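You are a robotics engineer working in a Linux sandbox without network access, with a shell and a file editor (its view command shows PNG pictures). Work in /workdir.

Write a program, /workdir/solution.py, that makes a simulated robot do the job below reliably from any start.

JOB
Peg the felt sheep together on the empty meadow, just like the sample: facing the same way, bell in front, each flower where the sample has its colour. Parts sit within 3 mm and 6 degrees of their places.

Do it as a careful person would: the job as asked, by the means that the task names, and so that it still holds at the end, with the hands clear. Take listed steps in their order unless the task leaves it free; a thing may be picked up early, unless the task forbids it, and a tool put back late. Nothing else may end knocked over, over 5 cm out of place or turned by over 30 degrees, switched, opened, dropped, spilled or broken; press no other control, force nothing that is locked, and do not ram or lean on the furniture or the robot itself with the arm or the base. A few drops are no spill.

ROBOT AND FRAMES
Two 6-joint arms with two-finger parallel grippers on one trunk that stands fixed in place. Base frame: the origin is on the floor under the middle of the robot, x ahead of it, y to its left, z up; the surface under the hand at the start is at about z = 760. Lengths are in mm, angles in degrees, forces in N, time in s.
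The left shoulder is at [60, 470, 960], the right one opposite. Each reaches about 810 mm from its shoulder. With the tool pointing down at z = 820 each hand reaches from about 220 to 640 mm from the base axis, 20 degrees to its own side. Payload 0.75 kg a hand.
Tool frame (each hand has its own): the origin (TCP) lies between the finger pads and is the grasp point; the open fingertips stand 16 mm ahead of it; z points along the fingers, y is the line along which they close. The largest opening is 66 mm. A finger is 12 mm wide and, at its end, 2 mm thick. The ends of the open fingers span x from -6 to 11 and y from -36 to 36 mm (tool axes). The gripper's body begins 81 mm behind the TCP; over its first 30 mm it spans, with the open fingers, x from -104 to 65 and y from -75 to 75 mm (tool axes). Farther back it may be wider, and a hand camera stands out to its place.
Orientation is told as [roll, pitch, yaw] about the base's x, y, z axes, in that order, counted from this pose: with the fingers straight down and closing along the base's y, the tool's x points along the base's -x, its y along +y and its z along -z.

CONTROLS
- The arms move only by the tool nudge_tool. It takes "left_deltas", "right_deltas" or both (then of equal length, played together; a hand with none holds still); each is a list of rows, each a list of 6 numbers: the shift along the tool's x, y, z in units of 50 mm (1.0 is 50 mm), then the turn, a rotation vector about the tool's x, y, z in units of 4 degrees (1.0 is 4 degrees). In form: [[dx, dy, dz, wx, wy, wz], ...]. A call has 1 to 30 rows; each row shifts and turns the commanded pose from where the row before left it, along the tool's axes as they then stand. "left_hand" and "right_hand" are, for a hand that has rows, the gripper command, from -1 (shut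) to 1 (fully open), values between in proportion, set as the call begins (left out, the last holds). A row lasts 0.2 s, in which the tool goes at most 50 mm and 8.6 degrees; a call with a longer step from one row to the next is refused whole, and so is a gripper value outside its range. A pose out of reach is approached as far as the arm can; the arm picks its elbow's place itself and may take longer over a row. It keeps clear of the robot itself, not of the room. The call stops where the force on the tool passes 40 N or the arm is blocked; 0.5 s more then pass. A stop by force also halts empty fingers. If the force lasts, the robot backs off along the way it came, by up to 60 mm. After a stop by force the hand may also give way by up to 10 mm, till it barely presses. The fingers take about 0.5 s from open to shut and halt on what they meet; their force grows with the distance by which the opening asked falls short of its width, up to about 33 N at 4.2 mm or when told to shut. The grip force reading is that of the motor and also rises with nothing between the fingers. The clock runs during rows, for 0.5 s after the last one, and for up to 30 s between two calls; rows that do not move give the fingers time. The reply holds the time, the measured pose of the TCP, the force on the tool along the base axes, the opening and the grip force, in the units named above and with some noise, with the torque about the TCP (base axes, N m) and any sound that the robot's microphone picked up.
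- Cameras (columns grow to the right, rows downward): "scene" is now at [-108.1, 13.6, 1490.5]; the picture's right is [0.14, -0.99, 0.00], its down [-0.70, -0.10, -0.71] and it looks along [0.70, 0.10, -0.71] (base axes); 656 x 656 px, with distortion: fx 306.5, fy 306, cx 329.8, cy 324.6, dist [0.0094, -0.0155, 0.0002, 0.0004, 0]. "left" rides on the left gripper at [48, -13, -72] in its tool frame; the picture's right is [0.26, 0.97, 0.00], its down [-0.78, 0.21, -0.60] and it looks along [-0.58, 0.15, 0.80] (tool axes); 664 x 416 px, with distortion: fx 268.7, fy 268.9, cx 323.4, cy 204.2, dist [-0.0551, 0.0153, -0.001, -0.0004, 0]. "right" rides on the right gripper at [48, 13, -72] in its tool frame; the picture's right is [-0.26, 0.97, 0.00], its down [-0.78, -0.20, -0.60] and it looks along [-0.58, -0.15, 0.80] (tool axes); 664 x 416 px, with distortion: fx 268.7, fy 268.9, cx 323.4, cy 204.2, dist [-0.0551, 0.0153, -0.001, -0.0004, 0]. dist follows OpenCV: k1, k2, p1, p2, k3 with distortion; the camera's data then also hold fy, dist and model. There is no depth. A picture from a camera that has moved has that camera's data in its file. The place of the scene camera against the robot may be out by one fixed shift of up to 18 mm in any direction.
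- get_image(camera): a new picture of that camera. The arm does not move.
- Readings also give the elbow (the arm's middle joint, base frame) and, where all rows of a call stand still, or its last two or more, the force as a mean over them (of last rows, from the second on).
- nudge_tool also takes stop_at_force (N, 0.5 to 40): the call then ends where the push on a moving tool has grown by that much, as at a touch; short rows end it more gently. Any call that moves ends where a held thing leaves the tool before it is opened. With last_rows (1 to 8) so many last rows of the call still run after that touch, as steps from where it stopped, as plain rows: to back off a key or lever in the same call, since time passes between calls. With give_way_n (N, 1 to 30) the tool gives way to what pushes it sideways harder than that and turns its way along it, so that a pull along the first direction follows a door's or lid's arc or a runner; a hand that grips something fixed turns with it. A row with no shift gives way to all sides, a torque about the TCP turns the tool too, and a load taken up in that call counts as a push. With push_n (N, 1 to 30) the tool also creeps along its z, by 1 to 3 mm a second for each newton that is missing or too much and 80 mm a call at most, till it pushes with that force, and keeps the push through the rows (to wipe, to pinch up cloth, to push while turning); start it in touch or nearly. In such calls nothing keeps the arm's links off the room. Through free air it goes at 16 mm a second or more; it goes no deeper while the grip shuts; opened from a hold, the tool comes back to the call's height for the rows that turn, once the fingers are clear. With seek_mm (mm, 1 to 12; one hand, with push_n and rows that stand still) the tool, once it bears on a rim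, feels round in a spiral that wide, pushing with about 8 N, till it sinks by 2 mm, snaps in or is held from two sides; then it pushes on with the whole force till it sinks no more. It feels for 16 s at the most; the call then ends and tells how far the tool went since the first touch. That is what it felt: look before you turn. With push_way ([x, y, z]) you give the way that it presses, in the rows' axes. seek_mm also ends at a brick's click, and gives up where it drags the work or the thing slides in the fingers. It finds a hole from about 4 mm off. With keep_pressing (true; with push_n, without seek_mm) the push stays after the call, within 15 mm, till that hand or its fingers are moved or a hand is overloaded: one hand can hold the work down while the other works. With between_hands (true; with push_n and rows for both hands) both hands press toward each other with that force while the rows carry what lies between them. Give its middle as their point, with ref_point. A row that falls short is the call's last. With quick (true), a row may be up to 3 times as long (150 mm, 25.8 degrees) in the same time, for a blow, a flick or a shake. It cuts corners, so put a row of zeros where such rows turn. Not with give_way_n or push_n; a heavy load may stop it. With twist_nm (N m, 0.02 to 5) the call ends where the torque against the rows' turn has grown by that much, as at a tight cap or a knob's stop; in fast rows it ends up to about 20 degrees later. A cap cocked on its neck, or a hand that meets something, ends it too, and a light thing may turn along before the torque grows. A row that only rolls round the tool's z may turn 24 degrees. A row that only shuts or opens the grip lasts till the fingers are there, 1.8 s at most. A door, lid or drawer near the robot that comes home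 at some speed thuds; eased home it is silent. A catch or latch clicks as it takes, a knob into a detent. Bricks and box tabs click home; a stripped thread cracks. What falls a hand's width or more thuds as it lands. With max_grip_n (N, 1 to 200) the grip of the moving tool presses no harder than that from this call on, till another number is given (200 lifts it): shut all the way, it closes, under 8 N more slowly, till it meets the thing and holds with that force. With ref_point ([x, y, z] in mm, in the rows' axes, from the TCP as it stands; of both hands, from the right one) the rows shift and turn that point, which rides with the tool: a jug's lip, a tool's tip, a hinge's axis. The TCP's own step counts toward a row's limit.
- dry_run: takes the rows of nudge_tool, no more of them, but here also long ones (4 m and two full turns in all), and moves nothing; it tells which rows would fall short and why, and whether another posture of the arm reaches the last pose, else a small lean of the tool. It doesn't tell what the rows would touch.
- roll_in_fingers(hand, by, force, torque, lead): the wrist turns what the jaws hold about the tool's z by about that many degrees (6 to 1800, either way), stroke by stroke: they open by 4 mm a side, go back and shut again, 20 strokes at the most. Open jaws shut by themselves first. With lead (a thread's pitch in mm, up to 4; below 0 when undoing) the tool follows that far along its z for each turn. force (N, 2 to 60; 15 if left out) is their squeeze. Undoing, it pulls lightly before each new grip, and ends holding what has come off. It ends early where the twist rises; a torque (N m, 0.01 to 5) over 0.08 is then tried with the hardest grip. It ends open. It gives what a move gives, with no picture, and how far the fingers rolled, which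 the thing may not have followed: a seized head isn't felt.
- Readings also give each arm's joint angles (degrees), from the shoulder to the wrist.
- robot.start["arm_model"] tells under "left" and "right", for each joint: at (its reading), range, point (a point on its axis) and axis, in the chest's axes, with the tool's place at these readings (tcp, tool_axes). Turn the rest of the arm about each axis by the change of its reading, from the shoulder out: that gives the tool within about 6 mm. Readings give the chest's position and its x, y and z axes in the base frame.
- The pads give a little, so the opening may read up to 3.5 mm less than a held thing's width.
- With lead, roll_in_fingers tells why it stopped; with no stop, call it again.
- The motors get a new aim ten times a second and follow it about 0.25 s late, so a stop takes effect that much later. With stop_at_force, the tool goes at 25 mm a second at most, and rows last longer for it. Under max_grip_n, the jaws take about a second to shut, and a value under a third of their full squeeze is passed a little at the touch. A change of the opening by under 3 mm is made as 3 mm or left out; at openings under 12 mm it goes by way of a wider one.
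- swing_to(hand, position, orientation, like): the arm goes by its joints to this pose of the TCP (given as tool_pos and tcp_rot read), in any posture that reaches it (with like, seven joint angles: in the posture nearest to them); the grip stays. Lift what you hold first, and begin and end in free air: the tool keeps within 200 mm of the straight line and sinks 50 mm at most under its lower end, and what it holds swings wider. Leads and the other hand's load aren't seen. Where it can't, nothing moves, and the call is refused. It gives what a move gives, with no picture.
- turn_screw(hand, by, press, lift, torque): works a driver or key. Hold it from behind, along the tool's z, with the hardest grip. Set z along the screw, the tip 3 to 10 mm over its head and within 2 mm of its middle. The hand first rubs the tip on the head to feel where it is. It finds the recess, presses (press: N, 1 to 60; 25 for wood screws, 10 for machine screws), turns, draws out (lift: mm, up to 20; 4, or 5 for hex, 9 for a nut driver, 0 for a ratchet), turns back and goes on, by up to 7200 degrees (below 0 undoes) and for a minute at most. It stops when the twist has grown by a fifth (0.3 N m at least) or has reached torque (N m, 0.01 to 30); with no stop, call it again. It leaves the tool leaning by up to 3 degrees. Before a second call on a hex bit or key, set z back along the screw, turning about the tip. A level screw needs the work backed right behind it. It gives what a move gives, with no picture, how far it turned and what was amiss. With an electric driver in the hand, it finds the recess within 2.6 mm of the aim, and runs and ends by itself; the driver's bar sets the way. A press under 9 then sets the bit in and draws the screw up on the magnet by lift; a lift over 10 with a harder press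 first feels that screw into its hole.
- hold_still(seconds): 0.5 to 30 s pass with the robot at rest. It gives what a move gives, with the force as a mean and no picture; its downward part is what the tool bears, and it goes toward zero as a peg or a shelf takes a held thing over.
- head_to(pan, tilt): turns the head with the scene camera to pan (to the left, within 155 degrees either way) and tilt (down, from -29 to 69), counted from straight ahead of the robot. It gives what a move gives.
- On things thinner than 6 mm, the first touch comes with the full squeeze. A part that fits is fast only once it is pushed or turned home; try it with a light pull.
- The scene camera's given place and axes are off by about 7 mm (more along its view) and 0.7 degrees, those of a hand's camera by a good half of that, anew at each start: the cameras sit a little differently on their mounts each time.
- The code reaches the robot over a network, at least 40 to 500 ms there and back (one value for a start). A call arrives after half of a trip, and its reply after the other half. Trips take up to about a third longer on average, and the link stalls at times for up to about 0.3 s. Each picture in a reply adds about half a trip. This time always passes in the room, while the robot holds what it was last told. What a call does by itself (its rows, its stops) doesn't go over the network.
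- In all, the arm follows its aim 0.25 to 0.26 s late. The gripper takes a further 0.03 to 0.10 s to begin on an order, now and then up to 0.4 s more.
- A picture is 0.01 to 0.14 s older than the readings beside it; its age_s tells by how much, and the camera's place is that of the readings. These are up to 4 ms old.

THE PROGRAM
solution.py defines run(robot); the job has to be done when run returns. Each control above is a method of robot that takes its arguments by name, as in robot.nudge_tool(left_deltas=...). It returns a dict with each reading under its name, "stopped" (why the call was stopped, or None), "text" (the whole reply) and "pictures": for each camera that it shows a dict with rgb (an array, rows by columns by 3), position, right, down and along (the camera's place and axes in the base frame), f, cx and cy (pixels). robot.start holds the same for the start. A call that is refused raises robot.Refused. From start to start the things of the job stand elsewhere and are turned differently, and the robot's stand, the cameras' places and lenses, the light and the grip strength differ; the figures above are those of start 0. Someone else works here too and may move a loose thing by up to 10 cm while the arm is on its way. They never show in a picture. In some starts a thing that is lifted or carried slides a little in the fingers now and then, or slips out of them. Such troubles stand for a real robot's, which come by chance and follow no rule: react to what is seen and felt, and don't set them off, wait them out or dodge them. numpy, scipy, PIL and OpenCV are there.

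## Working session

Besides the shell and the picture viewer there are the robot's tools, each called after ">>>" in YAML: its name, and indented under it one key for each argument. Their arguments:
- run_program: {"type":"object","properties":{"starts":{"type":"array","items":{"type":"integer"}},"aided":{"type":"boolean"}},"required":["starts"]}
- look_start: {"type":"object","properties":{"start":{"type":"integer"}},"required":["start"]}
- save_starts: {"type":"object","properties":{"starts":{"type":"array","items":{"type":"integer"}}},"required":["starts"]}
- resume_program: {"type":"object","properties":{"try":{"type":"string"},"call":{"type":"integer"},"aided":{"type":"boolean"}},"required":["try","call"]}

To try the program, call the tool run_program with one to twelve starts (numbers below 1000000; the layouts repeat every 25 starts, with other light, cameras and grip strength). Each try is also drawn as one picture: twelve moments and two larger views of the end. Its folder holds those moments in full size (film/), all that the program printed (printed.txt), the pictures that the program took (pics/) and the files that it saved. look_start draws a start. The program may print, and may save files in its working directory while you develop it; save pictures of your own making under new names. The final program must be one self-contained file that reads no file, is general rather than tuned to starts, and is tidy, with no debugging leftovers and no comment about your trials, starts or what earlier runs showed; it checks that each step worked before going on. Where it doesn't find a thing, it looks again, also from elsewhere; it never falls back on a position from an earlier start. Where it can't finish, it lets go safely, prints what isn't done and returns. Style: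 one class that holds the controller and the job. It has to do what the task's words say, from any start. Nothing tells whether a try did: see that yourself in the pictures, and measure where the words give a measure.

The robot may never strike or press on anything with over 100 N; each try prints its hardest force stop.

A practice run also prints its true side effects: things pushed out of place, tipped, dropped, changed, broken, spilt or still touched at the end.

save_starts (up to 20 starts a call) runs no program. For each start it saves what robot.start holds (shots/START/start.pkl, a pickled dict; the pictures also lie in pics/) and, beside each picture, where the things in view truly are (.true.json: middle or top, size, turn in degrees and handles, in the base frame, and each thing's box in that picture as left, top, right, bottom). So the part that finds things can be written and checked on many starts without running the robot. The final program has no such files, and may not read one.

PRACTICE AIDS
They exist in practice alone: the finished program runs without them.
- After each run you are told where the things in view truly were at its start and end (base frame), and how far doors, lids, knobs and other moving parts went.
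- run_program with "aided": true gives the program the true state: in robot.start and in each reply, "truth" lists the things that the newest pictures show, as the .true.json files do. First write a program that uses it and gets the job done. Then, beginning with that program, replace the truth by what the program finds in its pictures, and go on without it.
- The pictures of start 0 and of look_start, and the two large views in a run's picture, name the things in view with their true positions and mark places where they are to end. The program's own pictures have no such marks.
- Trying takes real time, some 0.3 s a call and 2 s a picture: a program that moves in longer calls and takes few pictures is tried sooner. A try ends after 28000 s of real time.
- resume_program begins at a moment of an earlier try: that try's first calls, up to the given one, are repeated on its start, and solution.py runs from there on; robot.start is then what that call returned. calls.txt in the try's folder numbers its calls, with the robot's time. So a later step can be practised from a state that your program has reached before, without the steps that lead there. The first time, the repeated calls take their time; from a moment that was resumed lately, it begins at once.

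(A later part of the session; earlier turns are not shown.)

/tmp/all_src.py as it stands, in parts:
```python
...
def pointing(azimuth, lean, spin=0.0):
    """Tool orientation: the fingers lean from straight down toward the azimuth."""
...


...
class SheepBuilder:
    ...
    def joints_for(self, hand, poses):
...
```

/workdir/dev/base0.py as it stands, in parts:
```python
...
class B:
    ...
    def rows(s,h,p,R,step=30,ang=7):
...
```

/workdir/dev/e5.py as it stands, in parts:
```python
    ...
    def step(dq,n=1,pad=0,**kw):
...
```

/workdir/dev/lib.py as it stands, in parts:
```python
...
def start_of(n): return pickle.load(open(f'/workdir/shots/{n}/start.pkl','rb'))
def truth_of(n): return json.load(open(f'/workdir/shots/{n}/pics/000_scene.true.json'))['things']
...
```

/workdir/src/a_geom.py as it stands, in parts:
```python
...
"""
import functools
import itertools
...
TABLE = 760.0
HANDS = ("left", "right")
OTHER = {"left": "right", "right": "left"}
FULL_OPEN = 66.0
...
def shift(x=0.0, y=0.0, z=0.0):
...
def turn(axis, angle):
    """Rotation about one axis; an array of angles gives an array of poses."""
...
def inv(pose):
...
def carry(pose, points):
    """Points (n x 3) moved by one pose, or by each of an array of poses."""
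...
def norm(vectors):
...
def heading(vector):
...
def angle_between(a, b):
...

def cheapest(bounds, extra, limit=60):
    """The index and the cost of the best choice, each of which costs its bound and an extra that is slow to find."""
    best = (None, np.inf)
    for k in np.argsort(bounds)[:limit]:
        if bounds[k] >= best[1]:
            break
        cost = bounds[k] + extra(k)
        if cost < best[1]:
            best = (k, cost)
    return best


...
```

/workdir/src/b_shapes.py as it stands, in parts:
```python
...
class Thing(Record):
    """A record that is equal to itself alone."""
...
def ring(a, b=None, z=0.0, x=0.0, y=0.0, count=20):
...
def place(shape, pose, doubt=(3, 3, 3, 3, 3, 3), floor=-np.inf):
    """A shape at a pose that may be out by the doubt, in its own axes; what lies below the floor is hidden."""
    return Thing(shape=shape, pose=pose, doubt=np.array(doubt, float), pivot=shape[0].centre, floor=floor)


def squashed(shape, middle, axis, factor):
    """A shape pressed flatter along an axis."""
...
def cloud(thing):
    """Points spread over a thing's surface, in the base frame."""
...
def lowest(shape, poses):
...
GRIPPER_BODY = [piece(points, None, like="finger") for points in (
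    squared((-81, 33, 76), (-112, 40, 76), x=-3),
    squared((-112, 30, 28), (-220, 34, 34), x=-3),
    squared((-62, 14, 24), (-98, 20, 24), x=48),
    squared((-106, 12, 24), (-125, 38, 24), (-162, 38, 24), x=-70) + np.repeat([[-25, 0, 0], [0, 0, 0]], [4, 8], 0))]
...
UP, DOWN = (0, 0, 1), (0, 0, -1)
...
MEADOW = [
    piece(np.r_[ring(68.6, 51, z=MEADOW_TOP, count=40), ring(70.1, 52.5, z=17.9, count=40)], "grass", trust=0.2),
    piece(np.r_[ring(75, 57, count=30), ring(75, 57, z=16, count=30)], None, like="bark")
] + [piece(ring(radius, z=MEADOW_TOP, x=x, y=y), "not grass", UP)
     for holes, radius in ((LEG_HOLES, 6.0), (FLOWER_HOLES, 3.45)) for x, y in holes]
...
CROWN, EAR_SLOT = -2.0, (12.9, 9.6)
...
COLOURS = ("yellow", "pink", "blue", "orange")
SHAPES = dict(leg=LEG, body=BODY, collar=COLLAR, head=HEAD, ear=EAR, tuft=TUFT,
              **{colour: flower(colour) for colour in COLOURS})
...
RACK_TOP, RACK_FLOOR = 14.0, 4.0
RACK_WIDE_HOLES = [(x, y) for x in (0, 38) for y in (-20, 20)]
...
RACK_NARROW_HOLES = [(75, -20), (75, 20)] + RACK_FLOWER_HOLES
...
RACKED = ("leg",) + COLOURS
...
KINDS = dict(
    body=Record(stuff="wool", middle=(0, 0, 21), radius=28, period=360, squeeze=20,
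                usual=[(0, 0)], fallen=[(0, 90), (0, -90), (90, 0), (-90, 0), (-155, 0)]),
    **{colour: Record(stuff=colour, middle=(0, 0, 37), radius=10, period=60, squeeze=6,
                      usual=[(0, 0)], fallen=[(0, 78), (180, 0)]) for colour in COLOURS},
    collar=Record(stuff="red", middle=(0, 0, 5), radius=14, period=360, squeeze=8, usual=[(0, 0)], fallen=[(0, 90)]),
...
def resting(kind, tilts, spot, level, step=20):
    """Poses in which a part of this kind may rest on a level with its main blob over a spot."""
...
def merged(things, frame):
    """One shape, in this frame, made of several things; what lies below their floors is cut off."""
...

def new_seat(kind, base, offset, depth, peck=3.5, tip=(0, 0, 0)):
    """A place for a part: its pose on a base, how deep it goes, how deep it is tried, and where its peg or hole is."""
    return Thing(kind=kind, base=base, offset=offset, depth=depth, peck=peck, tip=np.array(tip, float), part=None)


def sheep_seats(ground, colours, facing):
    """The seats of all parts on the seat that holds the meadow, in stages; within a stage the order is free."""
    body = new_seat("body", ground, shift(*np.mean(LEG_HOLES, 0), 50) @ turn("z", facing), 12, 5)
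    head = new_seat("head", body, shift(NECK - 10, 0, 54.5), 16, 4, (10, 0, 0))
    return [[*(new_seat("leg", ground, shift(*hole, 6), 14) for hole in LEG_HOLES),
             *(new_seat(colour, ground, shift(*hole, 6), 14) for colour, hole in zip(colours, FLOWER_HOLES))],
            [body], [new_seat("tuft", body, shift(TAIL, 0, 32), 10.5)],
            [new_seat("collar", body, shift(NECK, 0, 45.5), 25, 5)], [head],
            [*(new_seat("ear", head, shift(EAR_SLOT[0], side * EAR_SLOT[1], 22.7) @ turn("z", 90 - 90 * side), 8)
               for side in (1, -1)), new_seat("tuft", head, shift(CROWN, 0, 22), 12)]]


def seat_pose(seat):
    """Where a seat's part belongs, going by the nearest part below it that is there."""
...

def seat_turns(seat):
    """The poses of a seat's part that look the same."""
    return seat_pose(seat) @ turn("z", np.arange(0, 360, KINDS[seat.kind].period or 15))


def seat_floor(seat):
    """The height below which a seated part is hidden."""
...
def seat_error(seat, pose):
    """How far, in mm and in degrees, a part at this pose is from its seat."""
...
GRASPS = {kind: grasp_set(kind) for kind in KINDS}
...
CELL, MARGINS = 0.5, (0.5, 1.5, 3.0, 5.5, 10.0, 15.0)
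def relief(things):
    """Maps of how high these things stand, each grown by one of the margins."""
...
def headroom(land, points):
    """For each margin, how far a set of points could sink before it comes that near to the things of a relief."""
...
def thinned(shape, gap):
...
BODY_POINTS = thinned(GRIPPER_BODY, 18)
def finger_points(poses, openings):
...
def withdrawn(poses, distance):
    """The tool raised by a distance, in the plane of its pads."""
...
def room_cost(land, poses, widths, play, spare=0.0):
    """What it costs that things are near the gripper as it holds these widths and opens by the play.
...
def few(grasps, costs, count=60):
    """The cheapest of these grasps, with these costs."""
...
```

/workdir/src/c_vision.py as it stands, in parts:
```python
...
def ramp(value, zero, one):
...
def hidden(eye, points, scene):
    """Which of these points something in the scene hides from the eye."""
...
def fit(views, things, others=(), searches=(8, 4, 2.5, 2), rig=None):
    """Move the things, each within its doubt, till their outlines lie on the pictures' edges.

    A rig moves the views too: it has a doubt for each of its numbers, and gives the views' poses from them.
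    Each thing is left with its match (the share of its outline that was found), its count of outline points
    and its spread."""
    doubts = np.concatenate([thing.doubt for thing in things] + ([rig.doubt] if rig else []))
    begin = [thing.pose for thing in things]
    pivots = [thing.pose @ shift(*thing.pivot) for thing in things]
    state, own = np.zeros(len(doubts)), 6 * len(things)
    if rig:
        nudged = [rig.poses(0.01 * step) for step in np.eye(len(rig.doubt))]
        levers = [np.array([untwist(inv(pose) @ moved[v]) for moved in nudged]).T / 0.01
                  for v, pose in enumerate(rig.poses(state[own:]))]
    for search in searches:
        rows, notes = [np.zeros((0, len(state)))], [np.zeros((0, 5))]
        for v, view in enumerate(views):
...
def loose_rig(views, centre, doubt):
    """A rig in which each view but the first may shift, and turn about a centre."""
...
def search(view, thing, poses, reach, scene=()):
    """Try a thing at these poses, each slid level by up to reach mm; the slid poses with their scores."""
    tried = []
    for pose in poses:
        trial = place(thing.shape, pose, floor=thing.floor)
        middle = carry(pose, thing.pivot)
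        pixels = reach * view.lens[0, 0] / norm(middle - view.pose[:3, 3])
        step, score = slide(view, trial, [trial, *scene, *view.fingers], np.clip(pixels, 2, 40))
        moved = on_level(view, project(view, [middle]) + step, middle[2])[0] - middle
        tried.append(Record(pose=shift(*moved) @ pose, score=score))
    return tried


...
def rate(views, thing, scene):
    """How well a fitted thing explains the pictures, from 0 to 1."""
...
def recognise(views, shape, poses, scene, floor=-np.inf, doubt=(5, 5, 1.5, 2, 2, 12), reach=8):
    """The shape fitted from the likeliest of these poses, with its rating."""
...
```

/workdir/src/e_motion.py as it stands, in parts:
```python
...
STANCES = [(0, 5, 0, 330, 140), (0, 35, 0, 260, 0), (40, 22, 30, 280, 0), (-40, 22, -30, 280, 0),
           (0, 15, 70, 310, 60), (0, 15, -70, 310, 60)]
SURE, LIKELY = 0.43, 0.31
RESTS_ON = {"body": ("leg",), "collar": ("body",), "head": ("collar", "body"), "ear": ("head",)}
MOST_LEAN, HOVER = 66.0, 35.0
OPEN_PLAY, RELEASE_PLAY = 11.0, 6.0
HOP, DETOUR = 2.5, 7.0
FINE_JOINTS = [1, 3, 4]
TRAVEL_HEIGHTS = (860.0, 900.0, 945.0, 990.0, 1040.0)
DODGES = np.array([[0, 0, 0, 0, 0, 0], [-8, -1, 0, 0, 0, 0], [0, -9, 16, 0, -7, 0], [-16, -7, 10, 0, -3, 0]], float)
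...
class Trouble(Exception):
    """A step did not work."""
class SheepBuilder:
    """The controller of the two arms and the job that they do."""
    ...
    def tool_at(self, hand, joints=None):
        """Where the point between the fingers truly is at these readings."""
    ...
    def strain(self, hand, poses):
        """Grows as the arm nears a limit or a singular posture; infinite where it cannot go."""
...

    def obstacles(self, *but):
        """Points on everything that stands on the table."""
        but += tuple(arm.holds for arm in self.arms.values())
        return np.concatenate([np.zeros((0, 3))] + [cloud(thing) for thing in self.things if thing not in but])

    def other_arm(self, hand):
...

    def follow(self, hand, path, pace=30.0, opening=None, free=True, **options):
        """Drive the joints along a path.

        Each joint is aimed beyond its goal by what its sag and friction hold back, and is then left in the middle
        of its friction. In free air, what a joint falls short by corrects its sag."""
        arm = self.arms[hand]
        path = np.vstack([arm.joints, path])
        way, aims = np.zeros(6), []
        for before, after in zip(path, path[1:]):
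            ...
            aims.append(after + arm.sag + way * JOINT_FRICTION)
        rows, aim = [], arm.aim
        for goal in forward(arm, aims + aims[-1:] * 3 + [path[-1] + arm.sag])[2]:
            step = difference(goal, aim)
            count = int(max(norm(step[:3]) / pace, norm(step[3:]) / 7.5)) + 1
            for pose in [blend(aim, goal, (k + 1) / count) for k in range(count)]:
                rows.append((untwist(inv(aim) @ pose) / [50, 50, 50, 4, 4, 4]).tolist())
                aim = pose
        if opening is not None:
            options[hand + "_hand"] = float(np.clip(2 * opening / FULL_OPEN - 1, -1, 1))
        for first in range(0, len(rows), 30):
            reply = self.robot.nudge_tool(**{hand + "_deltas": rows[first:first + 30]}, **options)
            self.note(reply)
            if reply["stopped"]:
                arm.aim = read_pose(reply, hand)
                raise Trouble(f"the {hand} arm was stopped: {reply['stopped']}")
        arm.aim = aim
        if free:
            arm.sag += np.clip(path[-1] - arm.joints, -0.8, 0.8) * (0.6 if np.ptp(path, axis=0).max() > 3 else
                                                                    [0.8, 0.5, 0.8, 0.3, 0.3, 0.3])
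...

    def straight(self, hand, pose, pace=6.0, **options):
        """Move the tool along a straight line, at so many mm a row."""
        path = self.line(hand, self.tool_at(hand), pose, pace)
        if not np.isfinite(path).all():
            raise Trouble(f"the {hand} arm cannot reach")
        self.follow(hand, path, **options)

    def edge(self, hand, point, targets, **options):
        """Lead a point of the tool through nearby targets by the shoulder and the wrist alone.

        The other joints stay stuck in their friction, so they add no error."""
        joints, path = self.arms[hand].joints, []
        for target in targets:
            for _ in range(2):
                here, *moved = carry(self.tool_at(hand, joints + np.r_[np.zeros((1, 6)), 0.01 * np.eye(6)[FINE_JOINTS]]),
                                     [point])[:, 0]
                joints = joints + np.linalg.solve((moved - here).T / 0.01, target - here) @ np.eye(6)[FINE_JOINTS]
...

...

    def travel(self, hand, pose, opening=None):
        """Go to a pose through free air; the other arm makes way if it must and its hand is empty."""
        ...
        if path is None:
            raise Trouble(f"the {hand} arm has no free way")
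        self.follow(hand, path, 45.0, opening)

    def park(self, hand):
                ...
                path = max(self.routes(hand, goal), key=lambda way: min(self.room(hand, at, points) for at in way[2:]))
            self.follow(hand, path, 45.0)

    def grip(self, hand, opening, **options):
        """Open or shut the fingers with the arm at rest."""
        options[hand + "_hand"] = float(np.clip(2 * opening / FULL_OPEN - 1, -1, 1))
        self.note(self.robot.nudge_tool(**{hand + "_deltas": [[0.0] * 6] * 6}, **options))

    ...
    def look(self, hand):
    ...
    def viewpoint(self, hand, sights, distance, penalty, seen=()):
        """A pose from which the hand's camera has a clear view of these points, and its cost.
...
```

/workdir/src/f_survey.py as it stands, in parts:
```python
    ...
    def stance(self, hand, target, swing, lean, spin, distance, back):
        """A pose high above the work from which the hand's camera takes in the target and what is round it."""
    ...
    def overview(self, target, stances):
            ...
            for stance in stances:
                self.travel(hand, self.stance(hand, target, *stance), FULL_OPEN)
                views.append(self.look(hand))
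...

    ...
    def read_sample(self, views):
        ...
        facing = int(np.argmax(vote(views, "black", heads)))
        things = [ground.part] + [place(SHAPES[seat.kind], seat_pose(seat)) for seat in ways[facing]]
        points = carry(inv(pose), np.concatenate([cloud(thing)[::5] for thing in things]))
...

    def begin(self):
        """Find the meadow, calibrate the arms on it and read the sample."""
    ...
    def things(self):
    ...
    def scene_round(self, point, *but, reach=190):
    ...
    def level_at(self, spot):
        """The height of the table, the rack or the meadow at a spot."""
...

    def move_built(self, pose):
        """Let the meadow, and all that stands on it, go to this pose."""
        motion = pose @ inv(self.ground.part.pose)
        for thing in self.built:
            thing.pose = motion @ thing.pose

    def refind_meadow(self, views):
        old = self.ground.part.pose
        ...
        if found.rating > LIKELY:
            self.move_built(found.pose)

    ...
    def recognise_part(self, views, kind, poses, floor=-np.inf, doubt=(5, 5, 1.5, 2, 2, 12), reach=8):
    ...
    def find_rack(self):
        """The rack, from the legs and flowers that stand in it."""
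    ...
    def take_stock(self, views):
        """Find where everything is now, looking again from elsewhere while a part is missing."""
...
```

```bash
cd /workdir; python3 - <<'E'
s=open('src/b_shapes.py').read()
s=s.replace('''            [*(new_seat("ear", head, shift(EAR_SLOT[0], side * EAR_SLOT[1], 22.7) @ turn("z", 90 - 90 * side), 8)
               for side in (1, -1)), new_seat("tuft", head, shift(CROWN, 0, 22), 12)]]
''','''            [new_seat("ear", head, shift(EAR_SLOT[0], side * EAR_SLOT[1], 22.7) @ turn("z", 90 - 90 * side), 8)
             for side in (1, -1)],
            [new_seat("tuft", head, shift(CROWN, 0, 22), 12)]]
''')
s=s.replace('''    """A shape at a pose that may be out by the doubt, in its own axes; what lies below the floor is hidden."""
    return Thing(shape=shape, pose=pose, doubt=np.array(doubt, float), pivot=shape[0].centre, floor=floor)
''','''    """A shape at a pose that may be out by the doubt, in the axes of its pivot; what lies below the floor is hidden."""
    return Thing(shape=shape, pose=pose, doubt=np.array(doubt, float), pivot=shift(*shape[0].centre), floor=floor)
''')
s=s.replace('''def seat_turns(seat):
    """The poses of a seat's part that look the same."""
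    return seat_pose(seat) @ turn("z", np.arange(0, 360, KINDS[seat.kind].period or 15))
''','''def stand_in(seat):
    return place(SHAPES[seat.kind], seat_pose(seat))


def symmetries(kind):
    """The turns about its axis after which a part looks the same."""
    return turn("z", np.arange(0, 360, KINDS[kind].period or 15))


def mouth(seat, height=0.0):
    """The place where a part's peg or hole first meets its seat, or this high above it."""
    return carry(seat_pose(seat), seat.tip + [0, 0, seat.depth + height])
''')
open('src/b_shapes.py','w').write(s)
s=open('src/c_vision.py').read()
s=s.replace("pivots = [thing.pose @ shift(*thing.pivot) for thing in things]","pivots = [thing.pose @ thing.pivot for thing in things]")
s=s.replace("middle = carry(pose, thing.pivot)","middle = (pose @ thing.pivot)[:3, 3]")
open('src/c_vision.py','w').write(s)
s=open('src/f_survey.py').read()
s=s.replace("things = [ground.part] + [place(SHAPES[seat.kind], seat_pose(seat)) for seat in ways[facing]]","things = [ground.part] + [stand_in(seat) for seat in ways[facing]]")
s=s.replace('''    def move_built(self, pose):
        """Let the meadow, and all that stands on it, go to this pose."""
        motion = pose @ inv(self.ground.part.pose)
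        for thing in self.built:
            thing.pose = motion @ thing.pose

''','')
s=s.replace("            self.move_built(found.pose)","            move_with(self.built, found.pose)")
s=s.replace("self.travel(hand, self.stance(hand, target, *stance), FULL_OPEN)","self.travel(hand, self.stance(hand, target, *stance))")
open('src/f_survey.py','w').write(s)
s=open('src/b_shapes.py').read()
s=s.replace('''def new_seat(''','''def move_with(things, pose):
    """Let the first of these things go to this pose, and the others with it."""
    motion = pose @ inv(things[0].pose)
    for thing in things:
        thing.pose = motion @ thing.pose


def new_seat(''')
open('src/b_shapes.py','w').write(s)
s=open('src/e_motion.py').read()
s=s.replace("def follow(self, hand, path, pace=30.0, opening=None, free=True, **options):","def follow(self, hand, path, pace=30.0, free=True):")
s=s.replace('''        if opening is not None:
            options[hand + "_hand"] = float(np.clip(2 * opening / FULL_OPEN - 1, -1, 1))
''','')
s=s.replace('''**{hand + "_deltas": rows[first:first + 30]}, **options)''','''**{hand + "_deltas": rows[first:first + 30]})''')
s=s.replace("def straight(self, hand, pose, pace=6.0, **options):","def straight(self, hand, pose, pace=6.0, free=True):")
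s=s.replace('''            raise Trouble(f"the {hand} arm cannot reach")
        self.follow(hand, path, **options)''','''            raise Trouble(f"the {hand} arm cannot reach")
        self.follow(hand, path, free=free)''')
s=s.replace("def edge(self, hand, point, targets, **options):","def edge(self, hand, point, targets, free=True):").replace("        self.follow(hand, path, **options)\n","        self.follow(hand, path, free=free)\n")
s=s.replace("def travel(self, hand, pose, opening=None):","def travel(self, hand, pose):").replace("self.follow(hand, path, 45.0, opening)","self.follow(hand, path, 45.0)")
s=s.replace("[[0.0] * 6] * 6}","[[0.0] * 6] * 3}")
s=s.replace('''    def obstacles(self, *but):
        """Points on everything that stands on the table."""
        but += tuple(arm.holds for arm in self.arms.values())
        return np.concatenate([np.zeros((0, 3))] + [cloud(thing) for thing in self.things if thing not in but])
''','''    def obstacles(self):
        """Points on everything that stands on the table."""
        return np.concatenate([np.zeros((0, 3))] + [cloud(thing) for thing in self.things])
''')
s=s.replace("HOP, DETOUR = 2.5, 7.0","""HOP, DETOUR = 2.5, 7.0
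MISSES = [(0, 0)] * 3 + [tuple(spot[:2]) for radius, count in ((0.7, 5), (1.5, 8)) for spot in ring(radius, count=count)]
MOST_TRIES = 10""")
open('src/e_motion.py','w').write(s)
E
cat > src/g_plan.py <<'E'

    # ------------------------------------------------------------ choosing grasps

    def reach_cost(self, hand, poses):
        """What it costs to hold the tool at these poses and a little above them."""
        flat, costs = poses.reshape(-1, 4, 4), np.full(poses.shape[:-2], np.inf).ravel()
        lean = angle_between(flat[:, :3, 2], np.array(DOWN))
        fair = np.flatnonzero(lean < MOST_LEAN)
        fair = fair[lowest(GRIPPER_BODY, flat[fair]) > TABLE + 5]
        costs[fair] = (self.strain(hand, flat[fair]) + 0.5 * self.strain(hand, shift(z=HOVER) @ flat[fair])
                       + (lean[fair] / 50) ** 2)
        return costs.reshape(poses.shape[:-2])

    def hold_costs(self, hand, land, poses, widths, play=OPEN_PLAY, spare=0.0):
        """What it costs to hold these widths with the tool at these poses, among the things of a relief."""
        costs = self.reach_cost(hand, poses)
        fair = np.isfinite(costs)
        if fair.any():
            costs[fair] += room_cost(land, poses[fair], np.broadcast_to(widths, fair.shape)[fair], play, spare)[0]
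        return costs

    def seat_costs(self, hand, land, seat, grasps):
        """What it costs to fill a seat with each of these grasps, for each of the part's symmetries."""
        tools = seat_pose(seat) @ symmetries(seat.kind)[:, None] @ grasps.pose
        keys = tools.reshape(-1, 16) @ np.sqrt(np.arange(2, 18))
        _, first, same = np.unique(keys.round(5), return_index=True, return_inverse=True)
        return self.hold_costs(hand, land, tools.reshape(-1, 4, 4)[first], grasps.width[first % len(grasps.width)],
                               RELEASE_PLAY, seat.depth - seat.peck)[same].reshape(tools.shape[:2])

    def onward_costs(self, seat, things):
        """For each hand, what it costs to fill a seat among these things with each grasp of its part."""
        land = relief(things)
        return {hand: self.seat_costs(hand, land, seat, GRASPS[seat.kind]).min(0) for hand in HANDS}

    def own_costs(self, kind):
        """What each grasp of a kind costs by itself; one like a grasp that has failed costs more."""
        grasps = GRASPS[kind]
        return grasps.cost + sum(1.5 * ramp(norm((grasps.pose - pose)[:, :3, 1:3].reshape(-1, 6)), 0.6, 0.2)
                                 for failed, pose in self.failures if failed == kind)

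    def pick_costs(self, part, also=()):
        """For each hand, what it costs to take a part with each grasp."""
        land, grasps = relief([thing for thing in self.things if thing is not part] + list(also)), GRASPS[part.kind]
        return {hand: self.hold_costs(hand, land, part.pose @ grasps.pose, grasps.width) + self.own_costs(part.kind)
                for hand in HANDS}

    def order_of(self, seats):
        """An order in which the seats filled earlier are least in the way."""
        def cost_as_last(seat):
            costs = self.onward_costs(seat, self.built + [stand_in(other) for other in seats if other is not seat])
            return least(costs, GRASPS[seat.kind].cost) + 0.5 * (seat.kind in COLOURS)

        seats, order = list(seats), []
        while len(seats) > 1:
            order.insert(0, min(seats, key=cost_as_last))
            seats.remove(order[0])
        return seats + order

    def rests_for(self, part, land):
        """Free places where a part can be put down on its way: poses on the table or the rack, and seats in the rack."""
        kind, rack, rests = part.kind, self.rack.part, []
        if kind not in RACKED:
            table = ConvexHull(self.table).equations
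            grid = np.stack(np.meshgrid(np.arange(200, 680, 35), np.arange(-330, 330, 35)), -1).reshape(-1, 2)
            spots = [(*spot, TABLE) for spot in grid[(grid @ table[:, :2].T + table[:, 2]).max(1) < -8]]
            if rack and kind in ("body", "head", "collar"):
                spots += list(carry(rack.pose, [(x, 0, RACK_TOP) for x in (19, 58, 96, 138)]))
            tilts = KINDS[kind].fallen if kind == "tuft" else KINDS[kind].usual[:1]
            poses = np.array([shift(*spot) for spot in spots])[:, None] @ resting(kind, tilts, np.zeros(2), 0, 15)
            free = headroom(land, carry(poses, thinned(SHAPES[kind], 12)))[..., MARGINS.index(10)] > -10.5
            rests += [Record(pose=pose, seat=None, cost=2.0 * (kind == "tuft")) for pose in poses[free]]
        holes = RACK_WIDE_HOLES if kind in ("leg", "ear") else RACK_NARROW_HOLES if kind in COLOURS + ("tuft",) else []
        for hole, yaw in itertools.product(holes if rack else (), range(0, 360, 15)):
            seat = new_seat(kind, self.rack, shift(*hole, RACK_FLOOR + (kind == "ear")) @ turn("z", yaw), 9)
            if all(norm(thing.pose[:2, 3] - seat_pose(seat)[:2, 3]) > 30 for thing in self.loose if thing is not part):
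                rests.append(Record(pose=seat_pose(seat), seat=seat, cost=1.0))
        return rests

    def best_rest(self, part, holds, onward, also=()):
        """The best way to put a part down so that it can be taken again for its seat.

        Each hand has its holds, and its costs of filling the seat. Where no rest leads on to the seat, one near the
        robot is best."""
        land = relief([thing for thing in self.things if thing is not part] + list(also))
        rests = self.rests_for(part, land)
        poses = np.array([rest.pose for rest in rests]).reshape(-1, 4, 4)
        onward = {hand: few(GRASPS[part.kind], costs + self.own_costs(part.kind)) for hand, costs in onward.items()}
        nearer = DETOUR + norm(poses[:, :2, 3] - [330, 0]) / 60
        reach = [np.min([(self.reach_cost(hand, poses[:, None] @ grasps.pose) + grasps.cost).min(1, initial=np.inf)
                         for hand, grasps in ways.items()], 0) for ways in (holds, onward)]
        bounds = reach[0] + np.minimum(reach[1], nearer)

        def costs_at(q, ways):
            return {hand: self.hold_costs(hand, land, poses[q] @ grasps.pose, grasps.width) + grasps.cost
                    for hand, grasps in ways.items()}

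        q, cost = cheapest(bounds + [rest.cost for rest in rests],
                           lambda q: least(costs_at(q, holds)) + min(least(costs_at(q, onward)), nearer[q]) - bounds[q])
        if q is None:
            return Record(cost=np.inf)
        return Record(**{**vars(best_way(part, holds, costs_at(q, holds))), "cost": cost + HOP, "rest": rests[q]})

    def detour(self, part, picks, onward, also=()):
        """The best way to take a part and put it down again."""
        return self.best_rest(part, {hand: few(GRASPS[part.kind], costs) for hand, costs in picks.items()}, onward, also)

    def choose_way(self, seat, onward):
        """The part, the hand and the grasp with which to begin filling a seat."""
        picks = {part: self.pick_costs(part) for part in self.loose if part.kind == seat.kind}
        best = min((best_way(part, dict.fromkeys(HANDS, GRASPS[seat.kind]), {hand: costs[hand] + onward[hand] for hand in HANDS})
                    for part, costs in picks.items()), key=lambda way: way.cost, default=Record(cost=np.inf))
        for part in sorted(picks, key=lambda part: least(picks[part]))[:2]:
            if best.cost > HOP + 1 + least(picks[part]) + least(onward, GRASPS[seat.kind].cost):
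                best = min(best, self.detour(part, picks[part], onward), key=lambda way: way.cost)
        return best
E
cat >> src/b_shapes.py <<'E'


def least(costs, extra=0.0):
    """The least of the costs of both hands."""
    return min((each + extra).min(initial=np.inf) for each in costs.values())


def best_way(part, grasps, costs):
    """The cheapest of the grasps of both hands."""
    hand = min(costs, key=lambda hand: costs[hand].min(initial=np.inf))
    k = np.argmin(costs[hand])
    return Record(part=part, hand=hand, pose=grasps[hand].pose[k], point=grasps[hand].point[k],
                  width=grasps[hand].width[k], cost=costs[hand][k], rest=None)
E
sed -i 's/def cheapest(bounds, extra, limit=60):/def cheapest(bounds, extra, limit=500):/' src/a_geom.py
cat > src/h_job.py <<'E'

    # ------------------------------------------------------------ handling a part

    def above(self, hand, pose, least_lift):
        """The pose, raised till the gripper is clear with its fingers wide open or with what they hold."""
        held = self.arms[hand].holds
        points = np.r_[finger_points(pose, self.arms[hand].opening if held else FULL_OPEN), carry(pose, BODY_POINTS)]
        if held:
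            points = np.r_[points, cloud(place(held.shape, pose @ held.in_hand))]
        return shift(z=max(least_lift, -headroom(relief(self.things), points)[MARGINS.index(10 if held else 5.5)])) @ pose

    def spot(self, views, part, doubt, reach):
        """Find a part again near where it was."""
        found = recognise(views, part.shape, [part.pose], self.scene_round(part.pose[:3, 3], part), part.floor, doubt, reach)
        if found.rating < LIKELY:
            raise Trouble(f"the {part.kind} part is not where it should be")
        part.pose = found.pose

    def pick(self, way):
        """Take a part, looking at it from afar and from near, and lift it clear."""
        hand, part, arm = way.hand, way.part, self.arms[way.hand]
        self.last_spot, planned = part.pose[:3, 3], part.pose
        self.travel(hand, self.above(hand, part.pose @ way.pose @ shift(z=-15), HOVER))
        far = self.look(hand)
        self.spot([far], part, (5, 5, 1.5, 2, 2, 6), 14)
        if norm((part.pose - planned)[:3, 3]) > 10:
            return False
        self.grip(hand, way.width + OPEN_PLAY)
        self.straight(hand, withdrawn(part.pose @ way.pose, 14), 8)
        views = [self.look(hand), far]
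        self.spot(views[:1], part, (2, 2, 1.5, 1, 1, 3), 4)
        part.doubt = np.array([2, 2, 2.5, 2, 2, 4])
        fit(views, [part], self.scene_round(part.pose[:3, 3], part), (4, 2.5, 2),
            loose_rig(views, part.pose[:3, 3], (0.7, 0.7, 0.7, 0.15, 0.15, 0.15)))
        tool = part.pose @ way.pose
        self.straight(hand, withdrawn(tool, 4), 5)
        self.edge(hand, np.zeros(3), [withdrawn(tool, 2)[:3, 3], tool[:3, 3]], free=False)
        in_hand = inv(self.tool_at(hand)) @ part.pose
        self.grip(hand, 0, max_grip_n=KINDS[part.kind].squeeze)
        if not 0.4 * way.width < arm.opening < way.width + 4:
            self.release(hand, way.width + OPEN_PLAY)
            raise Trouble(f"the fingers missed the {part.kind} part")
        self.loose.remove(part)
        part.in_hand = shift(y=-carry(in_hand, way.point)[1]) @ in_hand
        part.pivot = inv(part.in_hand) @ shift(*carry(part.in_hand, way.point))
        part.width, part.floor, arm.holds = way.width, -np.inf, part
        if arm.opening < way.width - 2.5:
            part.shape = squashed(part.shape, way.point, way.pose[:3, 1], (arm.opening + 1) / way.width)
        self.straight(hand, shift(z=14) @ self.tool_at(hand), 4, free=False)
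        self.straight(hand, self.above(hand, self.tool_at(hand), 16), 8)
        self.check_hold(hand)
        return True

    def check_hold(self, hand):
        """See how the part sits in the fingers, which may have turned it."""
        part, view = self.arms[hand].holds, self.look(hand)
        scene, tries = self.scene_round(part.pose[:3, 3]), []
        for angle in (0, -18, 18):
            trial = place(part.shape, part.pose @ part.pivot @ turn("y", angle) @ inv(part.pivot), (1, 0.5, 1, 4, 8, 4))
            trial.pivot = part.pivot
            fit([view], [trial], scene, (8, 5, 3, 2))
            tries.append((rate([view], trial, scene) * (0.85 if angle else 1), trial.pose))
        part.pose = max(tries, key=lambda found: found[0])[1]
        part.in_hand = inv(self.tool_at(hand)) @ part.pose

    def release(self, hand, opening):
        """Open the fingers, draw them up and away, and open them fully."""
        arm = self.arms[hand]
        part, arm.holds = arm.holds, None
        if part:
            part.shape, part.pivot = SHAPES[part.kind], shift(*SHAPES[part.kind][0].centre)
            self.loose.append(part)
        self.grip(hand, opening)
        self.straight(hand, withdrawn(self.tool_at(hand), 14), 4, free=False)
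        self.straight(hand, self.above(hand, self.tool_at(hand) @ shift(z=-15), 15), 8)
        self.grip(hand, FULL_OPEN)

    def put_down(self, hand, rest):
        part = self.arms[hand].holds
        if rest.seat:
            return self.insert(hand, rest.seat, np.eye(4))
        tool = rest.pose @ inv(part.in_hand)
        self.travel(hand, self.above(hand, tool, 25))
        self.straight(hand, shift(z=5) @ tool)
        self.edge(hand, np.zeros(3), [tool[:3, 3] + [0, 0, z] for z in (3, 1, -1)], free=False)
        self.release(hand, part.width + RELEASE_PLAY)
        middle = carry(rest.pose, KINDS[part.kind].middle)
        tilts = KINDS[part.kind].usual + KINDS[part.kind].fallen * (part.kind in ("ear", "tuft"))
        self.loose.remove(part)
        found = self.recognise_part([self.look(hand)], part.kind, resting(part.kind, tilts, middle, self.level_at(middle)), reach=12)
        if found.rating < LIKELY:
            raise Trouble(f"the {part.kind} part is not where it was put")
        self.loose.append(found)

    def group_of(self, seat):
        """The meadow or the rack that a seat belongs to, and all that stands on it."""
        if seat.base is not self.rack:
            return self.built
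        return [self.rack.part] + [part for part in self.loose if self.level_at(part.pose[:3, 3]) == TABLE + RACK_TOP]

    def watch(self, hand, seat):
        """Set the other hand's camera where it sees the part meet its seat from the side."""
        side, part = self.tool_at(hand)[:3, 1], self.arms[hand].holds
        tip = carry(part.pose, seat.tip)
        sights = np.r_[mouth(seat) + ring(7, z=1, count=6), tip + ring(7, z=4, count=6), [tip + [0, 0, 12]]]
        pose, _ = self.viewpoint(OTHER[hand], sights, 140, lambda back: 2 * (1 - np.abs(back @ side)) + 3 * np.abs(back[:, 2] - 0.4),
                                 [seat.base.part])
        if pose is not None:
            self.travel(OTHER[hand], pose)

    def measure(self, hand, seat, part):
        """Fit the work, and then a seat's base and the part at it, to the pictures of both hands."""
        views = [self.look(hand), self.look(OTHER[hand])]
        base, centre = seat.base.part, mouth(seat)
        group = [thing for thing in self.group_of(seat) if thing is not part]
        others = self.scene_round(centre, part, *group)
        whole = place(merged(group, group[0].pose), group[0].pose, (4, 4, 3, 1, 1, 2))
        whole.pivot = shift(*carry(inv(whole.pose), centre))
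        fit(views, [whole], others + [part], (14, 8, 4), loose_rig(views, centre, (3, 3, 3, 0.4, 0.4, 0.4)))
        move_with(group, whole.pose)
        if seat.kind == "body" or base is group[0]:
            base, rest = whole, []
            whole.doubt = np.array([1.5, 1.5, 1.5, 0.5, 0.5, 1])
        else:
            rest = [place(merged([thing for thing in group if thing is not base], whole.pose), whole.pose, [1e-3] * 6)]
            base.doubt = np.array([1.5, 1.5, 0.7, 1.5, 1.5, 2.5])
        held = self.arms[hand].holds
        if not held:
            part.pose = seat_pose(seat) @ part.on_seat
        part.doubt = np.array([1.5, 0.7, 1.5, 3, 6, 3] if held else [1.5, 1.5, 3, 4, 4, 4])
        fit(views, [base, part] + rest, others, (8, 5, 3, 2), loose_rig(views, centre, (1.5, 1.5, 1.5, 0.3, 0.3, 0.3)))
        move_with(group, whole.pose)
        if held:
            part.in_hand = inv(self.tool_at(hand)) @ part.pose
        return views

    def insert(self, hand, seat, symmetry):
        """Bring the held part over a seat, try it lightly till it goes in, lower it and let go."""
        part = self.arms[hand].holds

        def tool(height):
            return shift(z=height) @ seat_pose(seat) @ symmetry @ inv(part.in_hand)

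        def tip_height():
            return (carry(part.pose, seat.tip) - mouth(seat))[2]

        def lead(heights, miss=(0, 0), free=False):
            self.edge(hand, carry(part.in_hand, seat.tip), [mouth(seat, height) + [*miss, 0] for height in heights], free)

        self.last_spot = mouth(seat)
        self.travel(hand, self.above(hand, tool(seat.depth), 25))
        self.straight(hand, tool(seat.depth + 9))
        self.watch(hand, seat)
        self.measure(hand, seat, part)
        for count, miss in enumerate(MISSES):
            if count % 4 == 0:
                cost, short = room_cost(relief(self.things), tool(0), part.width, RELEASE_PLAY, seat.depth - seat.peck + 1)
                if not np.isfinite(cost):
                    raise Trouble(f"the {part.kind} part sits badly in the fingers")
                self.straight(hand, tool(seat.depth + 4), 3)
                self.measure(hand, seat, part)
            lead([2], miss, free=True)
            lead([1, -1, -seat.peck], miss)
            if tip_height() < 1.5 - seat.peck:
                self.measure(hand, seat, part)
                if tip_height() < -1.5:
                    break
        else:
            raise Trouble(f"the {part.kind} part does not go in")
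        lead(np.linspace(tip_height(), (short or -1) - seat.depth, int(seat.depth / 2.5) + 1)[1:])
        self.release(hand, part.width + RELEASE_PLAY)
        part.on_seat = symmetry
        part.pose, part.floor = seat_pose(seat) @ symmetry, seat_floor(seat)
        views = self.measure(hand, seat, part)
        group = self.group_of(seat)
        move_with(group, shift(*group[0].pose[:2, 3], TABLE) @ turn("z", heading(group[0].pose[:2, 0])))
        return views

    # ------------------------------------------------------------ the job

    def held_way(self, hand, seat, onward):
        """How the part in the fingers goes on: into its seat with one of its symmetries, or to a rest."""
        part = self.arms[hand].holds
        hold = Record(pose=inv(part.in_hand)[None], point=part.pivot[None, :3, 3], width=np.array([part.width]), cost=np.zeros(1))
        costs = self.seat_costs(hand, relief(self.things), seat, hold)[:, 0] if seat else np.array([np.inf])
        way = Record(cost=costs.min(), rest=None, symmetry=symmetries(part.kind)[np.argmin(costs)])
        if way.cost > HOP + 2 + least(onward, GRASPS[part.kind].cost):
            way = min(way, self.best_rest(part, {hand: hold}, onward), key=lambda way: way.cost)
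        return way

    def advance(self, seat):
        """Take a part and put it into a seat, or down where it can be taken better."""
        onward = self.onward_costs(seat, self.things)
        way = self.choose_way(seat, onward)
        if not np.isfinite(way.cost):
            raise Trouble(f"no {seat.kind} part is in reach")
        self.failures.append((seat.kind, way.pose))
        if self.pick(way):
            onward = self.held_way(way.hand, seat, onward)
            if not np.isfinite(onward.cost):
                raise Trouble(f"the {seat.kind} part has nowhere to go")
            if onward.rest:
                self.put_down(way.hand, onward.rest)
            else:
                self.insert(way.hand, seat, onward.symmetry)
                distance, angle = seat_error(seat, way.part.pose)
                if way.part.match < 0.3 or distance > 3 or angle > 10:
                    raise Trouble(f"the {seat.kind} part does not sit well")
                self.loose.remove(way.part)
                seat.part = way.part
        self.failures.pop()

    def fetch_early(self, part):
        """Bring a part nearer if the growing sheep would stand in the way to it."""
        seat = [seat for seat in self.seats if seat.kind == part.kind][-1]
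        sheep = [stand_in(other) for other in self.seats[:self.seats.index(seat)]]
        picks = self.pick_costs(part)
        if least(self.pick_costs(part, sheep)) > least(picks) + 2:
            way = self.detour(part, picks, self.onward_costs(seat, self.built + sheep), sheep)
            if np.isfinite(way.cost) and self.pick(way):
                self.put_down(way.hand, way.rest)

    def let_go(self):
        """Put down what a hand still holds, and leave both hands open and clear."""
        for hand, arm in self.arms.items():
            part = arm.holds
            if part and arm.opening > 3:
                with contextlib.suppress(Trouble):
                    self.straight(hand, self.above(hand, self.tool_at(hand), 20), free=False)
                    self.check_hold(hand)
                    seat = next(seat for seat in self.seats if seat.kind == part.kind and not seat.part)
                    way = self.held_way(hand, None, self.onward_costs(seat, self.things))
                    if way.rest:
                        self.put_down(hand, way.rest)
            if arm.holds and arm.opening <= 3:
                self.last_spot, arm.holds = part.pose[:3, 3], None
            if arm.opening < FULL_OPEN - 3:
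                self.release(hand, arm.opening + RELEASE_PLAY)

    def attempt(self, step, *arguments):
        """Do a step; if it does not work, let go and take stock again."""
        try:
            step(*arguments)
        except Trouble as trouble:
            print(f"{trouble}; looking again")
            self.let_go()
            self.take_stock(self.overview(self.ground.part.pose[:3, 3], STANCES[:4]))

    def next_seat(self):
        """The first empty seat that has all that it rests on, and has not been given up."""
        for seat in self.seats:
            needs = RESTS_ON.get(seat.kind, ())
            if not seat.part and seat.base.part and seat.tries < MOST_TRIES and all(
                    other.part for other in self.seats if other.kind in needs):
                return seat
        return None

    def work(self):
        self.take_stock(self.begin())
        self.seats = sum((self.order_of(stage) for stage in self.stages[:1]), []) + sum(self.stages[1:], [])
        for part in [part for part in self.loose if part.kind not in RACKED]:
            if part in self.loose:
                self.attempt(self.fetch_early, part)
        while seat := self.next_seat():
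            if seat.kind == "ear" and not any(other.tries for other in self.seats if other.kind == "ear"):
                first = self.seats.index(seat)
                self.seats[first:first + 2] = self.order_of(self.seats[first:first + 2])
                seat = self.seats[first]
            seat.tries += 1
            self.attempt(self.advance, seat)


def run(robot):
    builder = SheepBuilder(robot)
    try:
        builder.work()
    except Trouble as trouble:
        print(trouble)
    builder.let_go()
    for hand in HANDS:
        builder.park(hand)
    missing = [seat.kind for seat in builder.seats if not seat.part]
    print("not done: " + ", ".join(missing) if missing else "the sheep is finished")
E
sed -i 's/tip=np.array(tip, float), part=None)/tip=np.array(tip, float), part=None, tries=0)/' src/b_shapes.py
sed -i 's/^import functools/import contextlib\nimport functools/' src/a_geom.py
cat > dev/p1.py <<'E'
exec(open('/workdir/dev/lib.py').read())
def lean(P): return angle_between(P[:3,2],np.array(DOWN))
def kind_of(n): return n.split()[0] if 'flower' in n else 'meadow' if 'meadow' in n else n.split()[-1]
def from_truth(n):
    b=SheepBuilder(Record(start=start_of(n)));T=truth_of(n)
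    for t in T:
        kind=kind_of(t['name']);P=shift(t['centre'][0],t['centre'][1],760 if kind=='ear' else t['foot_top_z'][0])@turn('z',t['yaw'])
        if kind=='ear': P=P@turn('z',-6.6)@shift(0,-15.5,0.6)@turn('x',-28.4)@turn('y',-12.6)
        if kind=='meadow': b.ground.part=place(MEADOW,P);continue
        th=place(SHAPES[kind],P,floor=776 if kind in RACKED else -np.inf);th.kind=kind;b.loose.append(th)
    b.find_rack();b.stages=sheep_seats(b.ground,COLOURS,0);b.seats=sum(b.stages,[]);b.table=[t.pose[:2,3] for t in b.things]
    return b
def name(w): return f' {w.hand[0].upper()}{lean(w.pose):.0f}'+('' if w.part.kind!='ear' else 'ABCS'[0 if w.width==15.6 else 2 if w.width==29 else 1 if w.width==16.5 else 3])+f':{w.cost:.1f}'+('' if not w.rest else '>hole' if w.rest.seat else '>')
if __name__=='__main__':
  for n in eval(sys.argv[1]):
    b=from_truth(n);t0=time.time();L=[f'{n}:']
    def pick(w): L.append(' early '+w.part.kind+name(w));w.part.pose=w.rest.pose
    b.pick=pick
    for p in list(b.loose):
        if p.kind not in RACKED: b.fetch_early(p)
    for stage in b.stages:
      for seat in (b.order_of(stage) if len(stage)<8 or len(sys.argv)>2 else stage):
        if seat.kind in RACKED and len(sys.argv)<3: p=[p for p in b.loose if p.kind==seat.kind][0]
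        else:
          L.append(f' | {seat.kind[:3]}');onward=b.onward_costs(seat,b.things)
          for hop in range(3):
            w=b.choose_way(seat,onward)
            if not np.isfinite(w.cost): L.append(' FAIL');p=[p for p in b.loose if p.kind==seat.kind][0];break
            p=w.part;L.append(name(w))
            if w.rest is None: break
            p.pose=w.rest.pose
        b.loose.remove(p);seat.part=p;p.pose=seat_pose(seat)
    print(''.join(L),round(time.time()-t0),flush=True)
E
export OMP_NUM_THREADS=1 OPENBLAS_NUM_THREADS=1; (timeout 560 python3 dev/p1.py "range(0,25,2)" > /tmp/o1 2>&1 &  timeout 560 python3 dev/p1.py "range(1,25,2)" > /tmp/o2 2>&1; wait); cat /tmp/o1 /tmp/o2 | sort -n
```

```text
0: | bod L40:2.7 | tuf R15:0.8 | col R20:2.2 | hea R15:1.5 | ear L50A:4.9> R30A:1.3 | ear L50A:5.5> R15A:1.4 | tuf L50:5.2 12
1: | bod R30:3.2 | tuf R25:1.1 | col R40:3.6 | hea R45:2.1 | ear L55A:3.2 | ear R45A:8.1> R39S:4.8 | tuf L50:4.8 11
2: | bod R0:3.5> R30:0.9 | tuf R35:2.0 | col R35:3.1 | hea R40:3.4 | ear R39S:4.7 | ear R25A:7.4> R39S:4.5 | tuf L55:6.0 13
3: | bod R25:1.4 | tuf R20:0.7 | col R35:3.2 | hea R0:4.0> R40:1.5 | ear R39S:4.4 | ear R5B:9.9> R39S:5.1 | tuf FAIL 12
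4: | bod R25:1.0 | tuf L45:3.0 | col R35:3.2 | hea R40:1.6 | ear L50A:2.5 | ear L0A:8.3>hole L40A:2.8 | tuf L40:6.8 11
5: | bod R5:0.0 | tuf R15:0.7 | col R10:1.6 | hea R10:0.1 | ear L30A:1.2 | ear L30A:4.1> R5A:1.2 | tuf L15:1.3 12
6: | bod R30:2.4 | tuf L45:3.4 | col R10:6.4> R45:3.7 | hea R45:2.1 | ear L55A:3.5 | ear L65A:11.6> R47S:6.4 | tuf FAIL 15
7: | bod R5:0.3 | tuf R25:1.1 | col R10:2.1 | hea R15:0.3 | ear L25A:0.9 | ear R15B:2.1 | tuf L25:1.7 12
8: | bod R30:0.9 | tuf R15:0.7 | col L50:12.8> R35:4.2 | hea R35:1.3 | ear L60B:5.6 | ear L0A:9.0>hole L45A:3.6 | tuf R40:3.8 12
9: | bod R30:2.2 | tuf R25:1.1 | col R50:4.8 | hea R0:4.8> R45:2.3 | ear L55A:3.5 | ear FAIL | tuf L50:5.6 9
10: | bod R5:5.1> L45:2.5 | tuf L35:1.7 | col R5:5.0> R25:2.4 | hea R20:2.0 | ear R30A:1.0 | ear L50A:5.5> R15A:1.7 | tuf L55:7.3 15
11: | bod R5:5.0> L40:2.4 | tuf R55:4.6 | col R10:6.5> L35:3.3 | hea R5:3.7> L35:1.2 | ear L65A:9.9> R60A:4.7 | ear R55S:14.9> L50A:10.5>hole R50A:3.9 | tuf R55:5.9 17
12: early ear R15A:7.7> | bod R15:1.8 | tuf R10:0.3 | col L40:8.3> R20:2.5 | hea R20:1.0 | ear R45B:3.5 | ear FAIL | tuf L50:9.8>hole R25:1.7 13
13: | bod R25:0.8 | tuf R30:1.7 | col R30:3.8 | hea R30:2.9 | ear L50A:2.9 | ear L50A:8.7> R39S:4.3 | tuf L45:4.4 11
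14: | bod R30:1.2 | tuf R20:0.8 | col R30:2.9 | hea R35:3.2 | ear L25B:1.1 | ear L50A:2.9 | tuf R40:3.6 11
15: | bod R5:0.0 | tuf R10:0.3 | col R10:1.6 | hea R20:0.3 | ear R25A:0.9 | ear R51S:9.3> R10A:1.4 | tuf R35:3.5 11
16: | bod R20:1.2 | tuf R15:0.5 | col R35:2.9 | hea R10:3.9> R35:1.2 | ear L55A:2.9 | ear L50A:8.2> R39S:4.3 | tuf R35:2.9 12
17: | bod R10:0.1 | tuf R10:0.3 | col R30:4.5 | hea R15:0.2 | ear L30A:1.0 | ear R35A:4.4> R15A:1.5 | tuf L20:1.4 12
18: | bod R35:1.5 | tuf R25:1.1 | col R10:5.5> L20:2.3 | hea L20:0.6 | ear L45B:2.3 | ear FAIL | tuf R45:4.8 13
19: | bod R5:3.3> R25:0.6 | tuf R20:0.9 | col R35:3.0 | hea R30:1.3 | ear L20A:5.7> L50A:2.3 | ear L35S:10.6> R39S:4.3 | tuf L45:3.9 12
20: | bod R20:0.5 | tuf R30:1.3 | col R10:1.7 | hea R10:0.8 | ear R20B:3.9 | ear L60B:7.2> R30B:1.7 | tuf R10:1.1 12
21: | bod R20:0.8 | tuf R15:0.4 | col R30:2.7 | hea L50:7.9> R30:1.1 | ear L20A:9.4>hole R30C:4.3 | ear L60B:10.2> R39S:4.3 | tuf R35:2.6 14
22: | bod R5:4.8> L40:2.2 | tuf R40:2.6 | col R45:5.2 | hea R10:3.8> L35:1.1 | ear R45B:3.3 | ear L39S:7.3 | tuf R40:3.5 12
23: | bod R15:0.3 | tuf R10:0.3 | col R25:2.4 | hea R25:0.7 | ear L52S:8.5> L45A:2.2 | ear FAIL | tuf L35:3.1 11
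24: | bod R5:0.5 | tuf R10:0.3 | col R10:1.6 | hea R15:0.2 | ear R25A:0.9 | ear L10A:1.9 | tuf R20:1.3 12
```

```bash
cd /workdir; cat > dev/p3.py <<'E'
import sys;__name__='x'
exec(open('/workdir/dev/p1.py').read())
for n in eval(sys.argv[1]):
    b=from_truth(n);sheep=[stand_in(s) for s in b.seats[:-1]]
    for p in b.loose:
        if p.kind in ('ear','tuft'):
            G=GRASPS[p.kind];r={h:b.reach_cost(h,p.pose@G.pose) for h in HANDS}
            a,c=b.pick_costs(p),b.pick_costs(p,sheep)
            if least(c)>3: print(n,p.kind,p.pose[:2,3].round(),'reach',round(least(r),1),sum(np.isfinite(x).sum() for x in r.values()),'now',round(least(a),1),sum(np.isfinite(x).sum() for x in a.values()),'later',round(least(c),1))
E
export OMP_NUM_THREADS=1 OPENBLAS_NUM_THREADS=1; python3 dev/p3.py "[3,6,9,12,18,23,11]"
```

```text
3 tuft [665.  36.] reach inf 0 now inf 0 later inf
6 tuft [666.  56.] reach inf 0 now inf 0 later inf
9 ear [738. 178.] reach inf 0 now inf 0 later inf
12 ear [507. -36.] reach 0.3 509 now 1.3 53 later 3.5
12 ear [692. 174.] reach 1.7 18 now 3.7 9 later 3.7
12 tuft [638.  25.] reach 3.1 2 now 3.4 2 later 3.4
18 ear [271.  74.] reach 0.0 1245 now inf 0 later inf
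23 ear [643.  84.] reach 1.8 18 now 3.8 8 later 3.8
11 ear [587. -82.] reach 1.0 47 now 3.0 14 later 3.0
```

```bash
cd /workdir; cat > dev/p4.py <<'E'
import sys;__name__='x'
exec(open('/workdir/dev/p1.py').read())
b=from_truth(9);a=b.arms['left'];print(a.crank,a.upper,a.fore,a.tool,a.shoulder)
for d,z in((738,770),(745,783)):
  for lean_ in range(40,75,5):
    P=shift(60+d,470,z)@pointing(0,lean_)@shift(z=-12)
    print(d,lean_,b.joints_for('left',P),b.joints_for('left',shift(z=35)@P)[[2,4]],b.strain('left',P))
b=from_truth(18);print([(t.__dict__.get('kind'),t.pose[:3,3].round()) for t in b.things if norm(t.pose[:2,3]-[271,74])<90]);print(carry(inv(b.rack.part.pose),[t.pose[:3,3] for t in b.loose if t.kind=='ear']))
E
python3 dev/p4.py
```

```text
11.234614754716453 305.85882364254263 300.011599775742 199.75650177153187 [ 59.9 470.  960.2]
738 40 [-0.   79.02 15.79 -0.   45.19 -0.  ] [17.82 47.48] inf
738 45 [-0.   70.5  35.51 -0.   28.99 -0.  ] [36.62 31.82] inf
738 50 [-0.   67.53 44.34 -0.   18.13 -0.  ] [45.7  20.89] inf
738 55 [-0.   66.1  50.37 -0.    8.54 -0.  ] [52.04 11.2 ] inf
738 60 [  -0.     65.64   54.67 -180.      0.31 -180.  ] [56.68  2.22] inf
738 65 [  -0.     65.95   57.65 -180.      8.6  -180.  ] [60.04  6.23] inf
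738 70 [  -0.     66.9    59.49 -180.     16.39 -180.  ] [62.29 14.22] inf
745 40 [-0. nan nan nan nan nan] [nan nan] inf
745 45 [-0.   72.44 29.   -0.   33.57 -0.  ] [29.58 36.62] inf
745 50 [-0.   68.29 40.12 -0.   21.59 -0.  ] [41.09 24.52] inf
745 55 [-0.   66.36 47.07 -0.   11.57 -0.  ] [48.4  14.38] inf
745 60 [-0.   65.6  51.93 -0.    2.47 -0.  ] [53.62  5.14] inf
745 65 [  -0.     65.68   55.3  -180.      5.98 -180.  ] [57.39  3.48] inf
745 70 [  -0.     66.45   57.45 -180.     13.9  -180.  ] [59.96 11.6 ] inf
[('leg', array([302.,  49., 764.])), ('leg', array([342.,  49., 764.])), ('leg', array([302.,  11., 764.])), ('ear', array([271.,  74., 761.])), (None, array([322.,  48., 760.]))]
[[  2.1   66.27   0.6 ]
 [-25.87 -51.15   0.6 ]]
```

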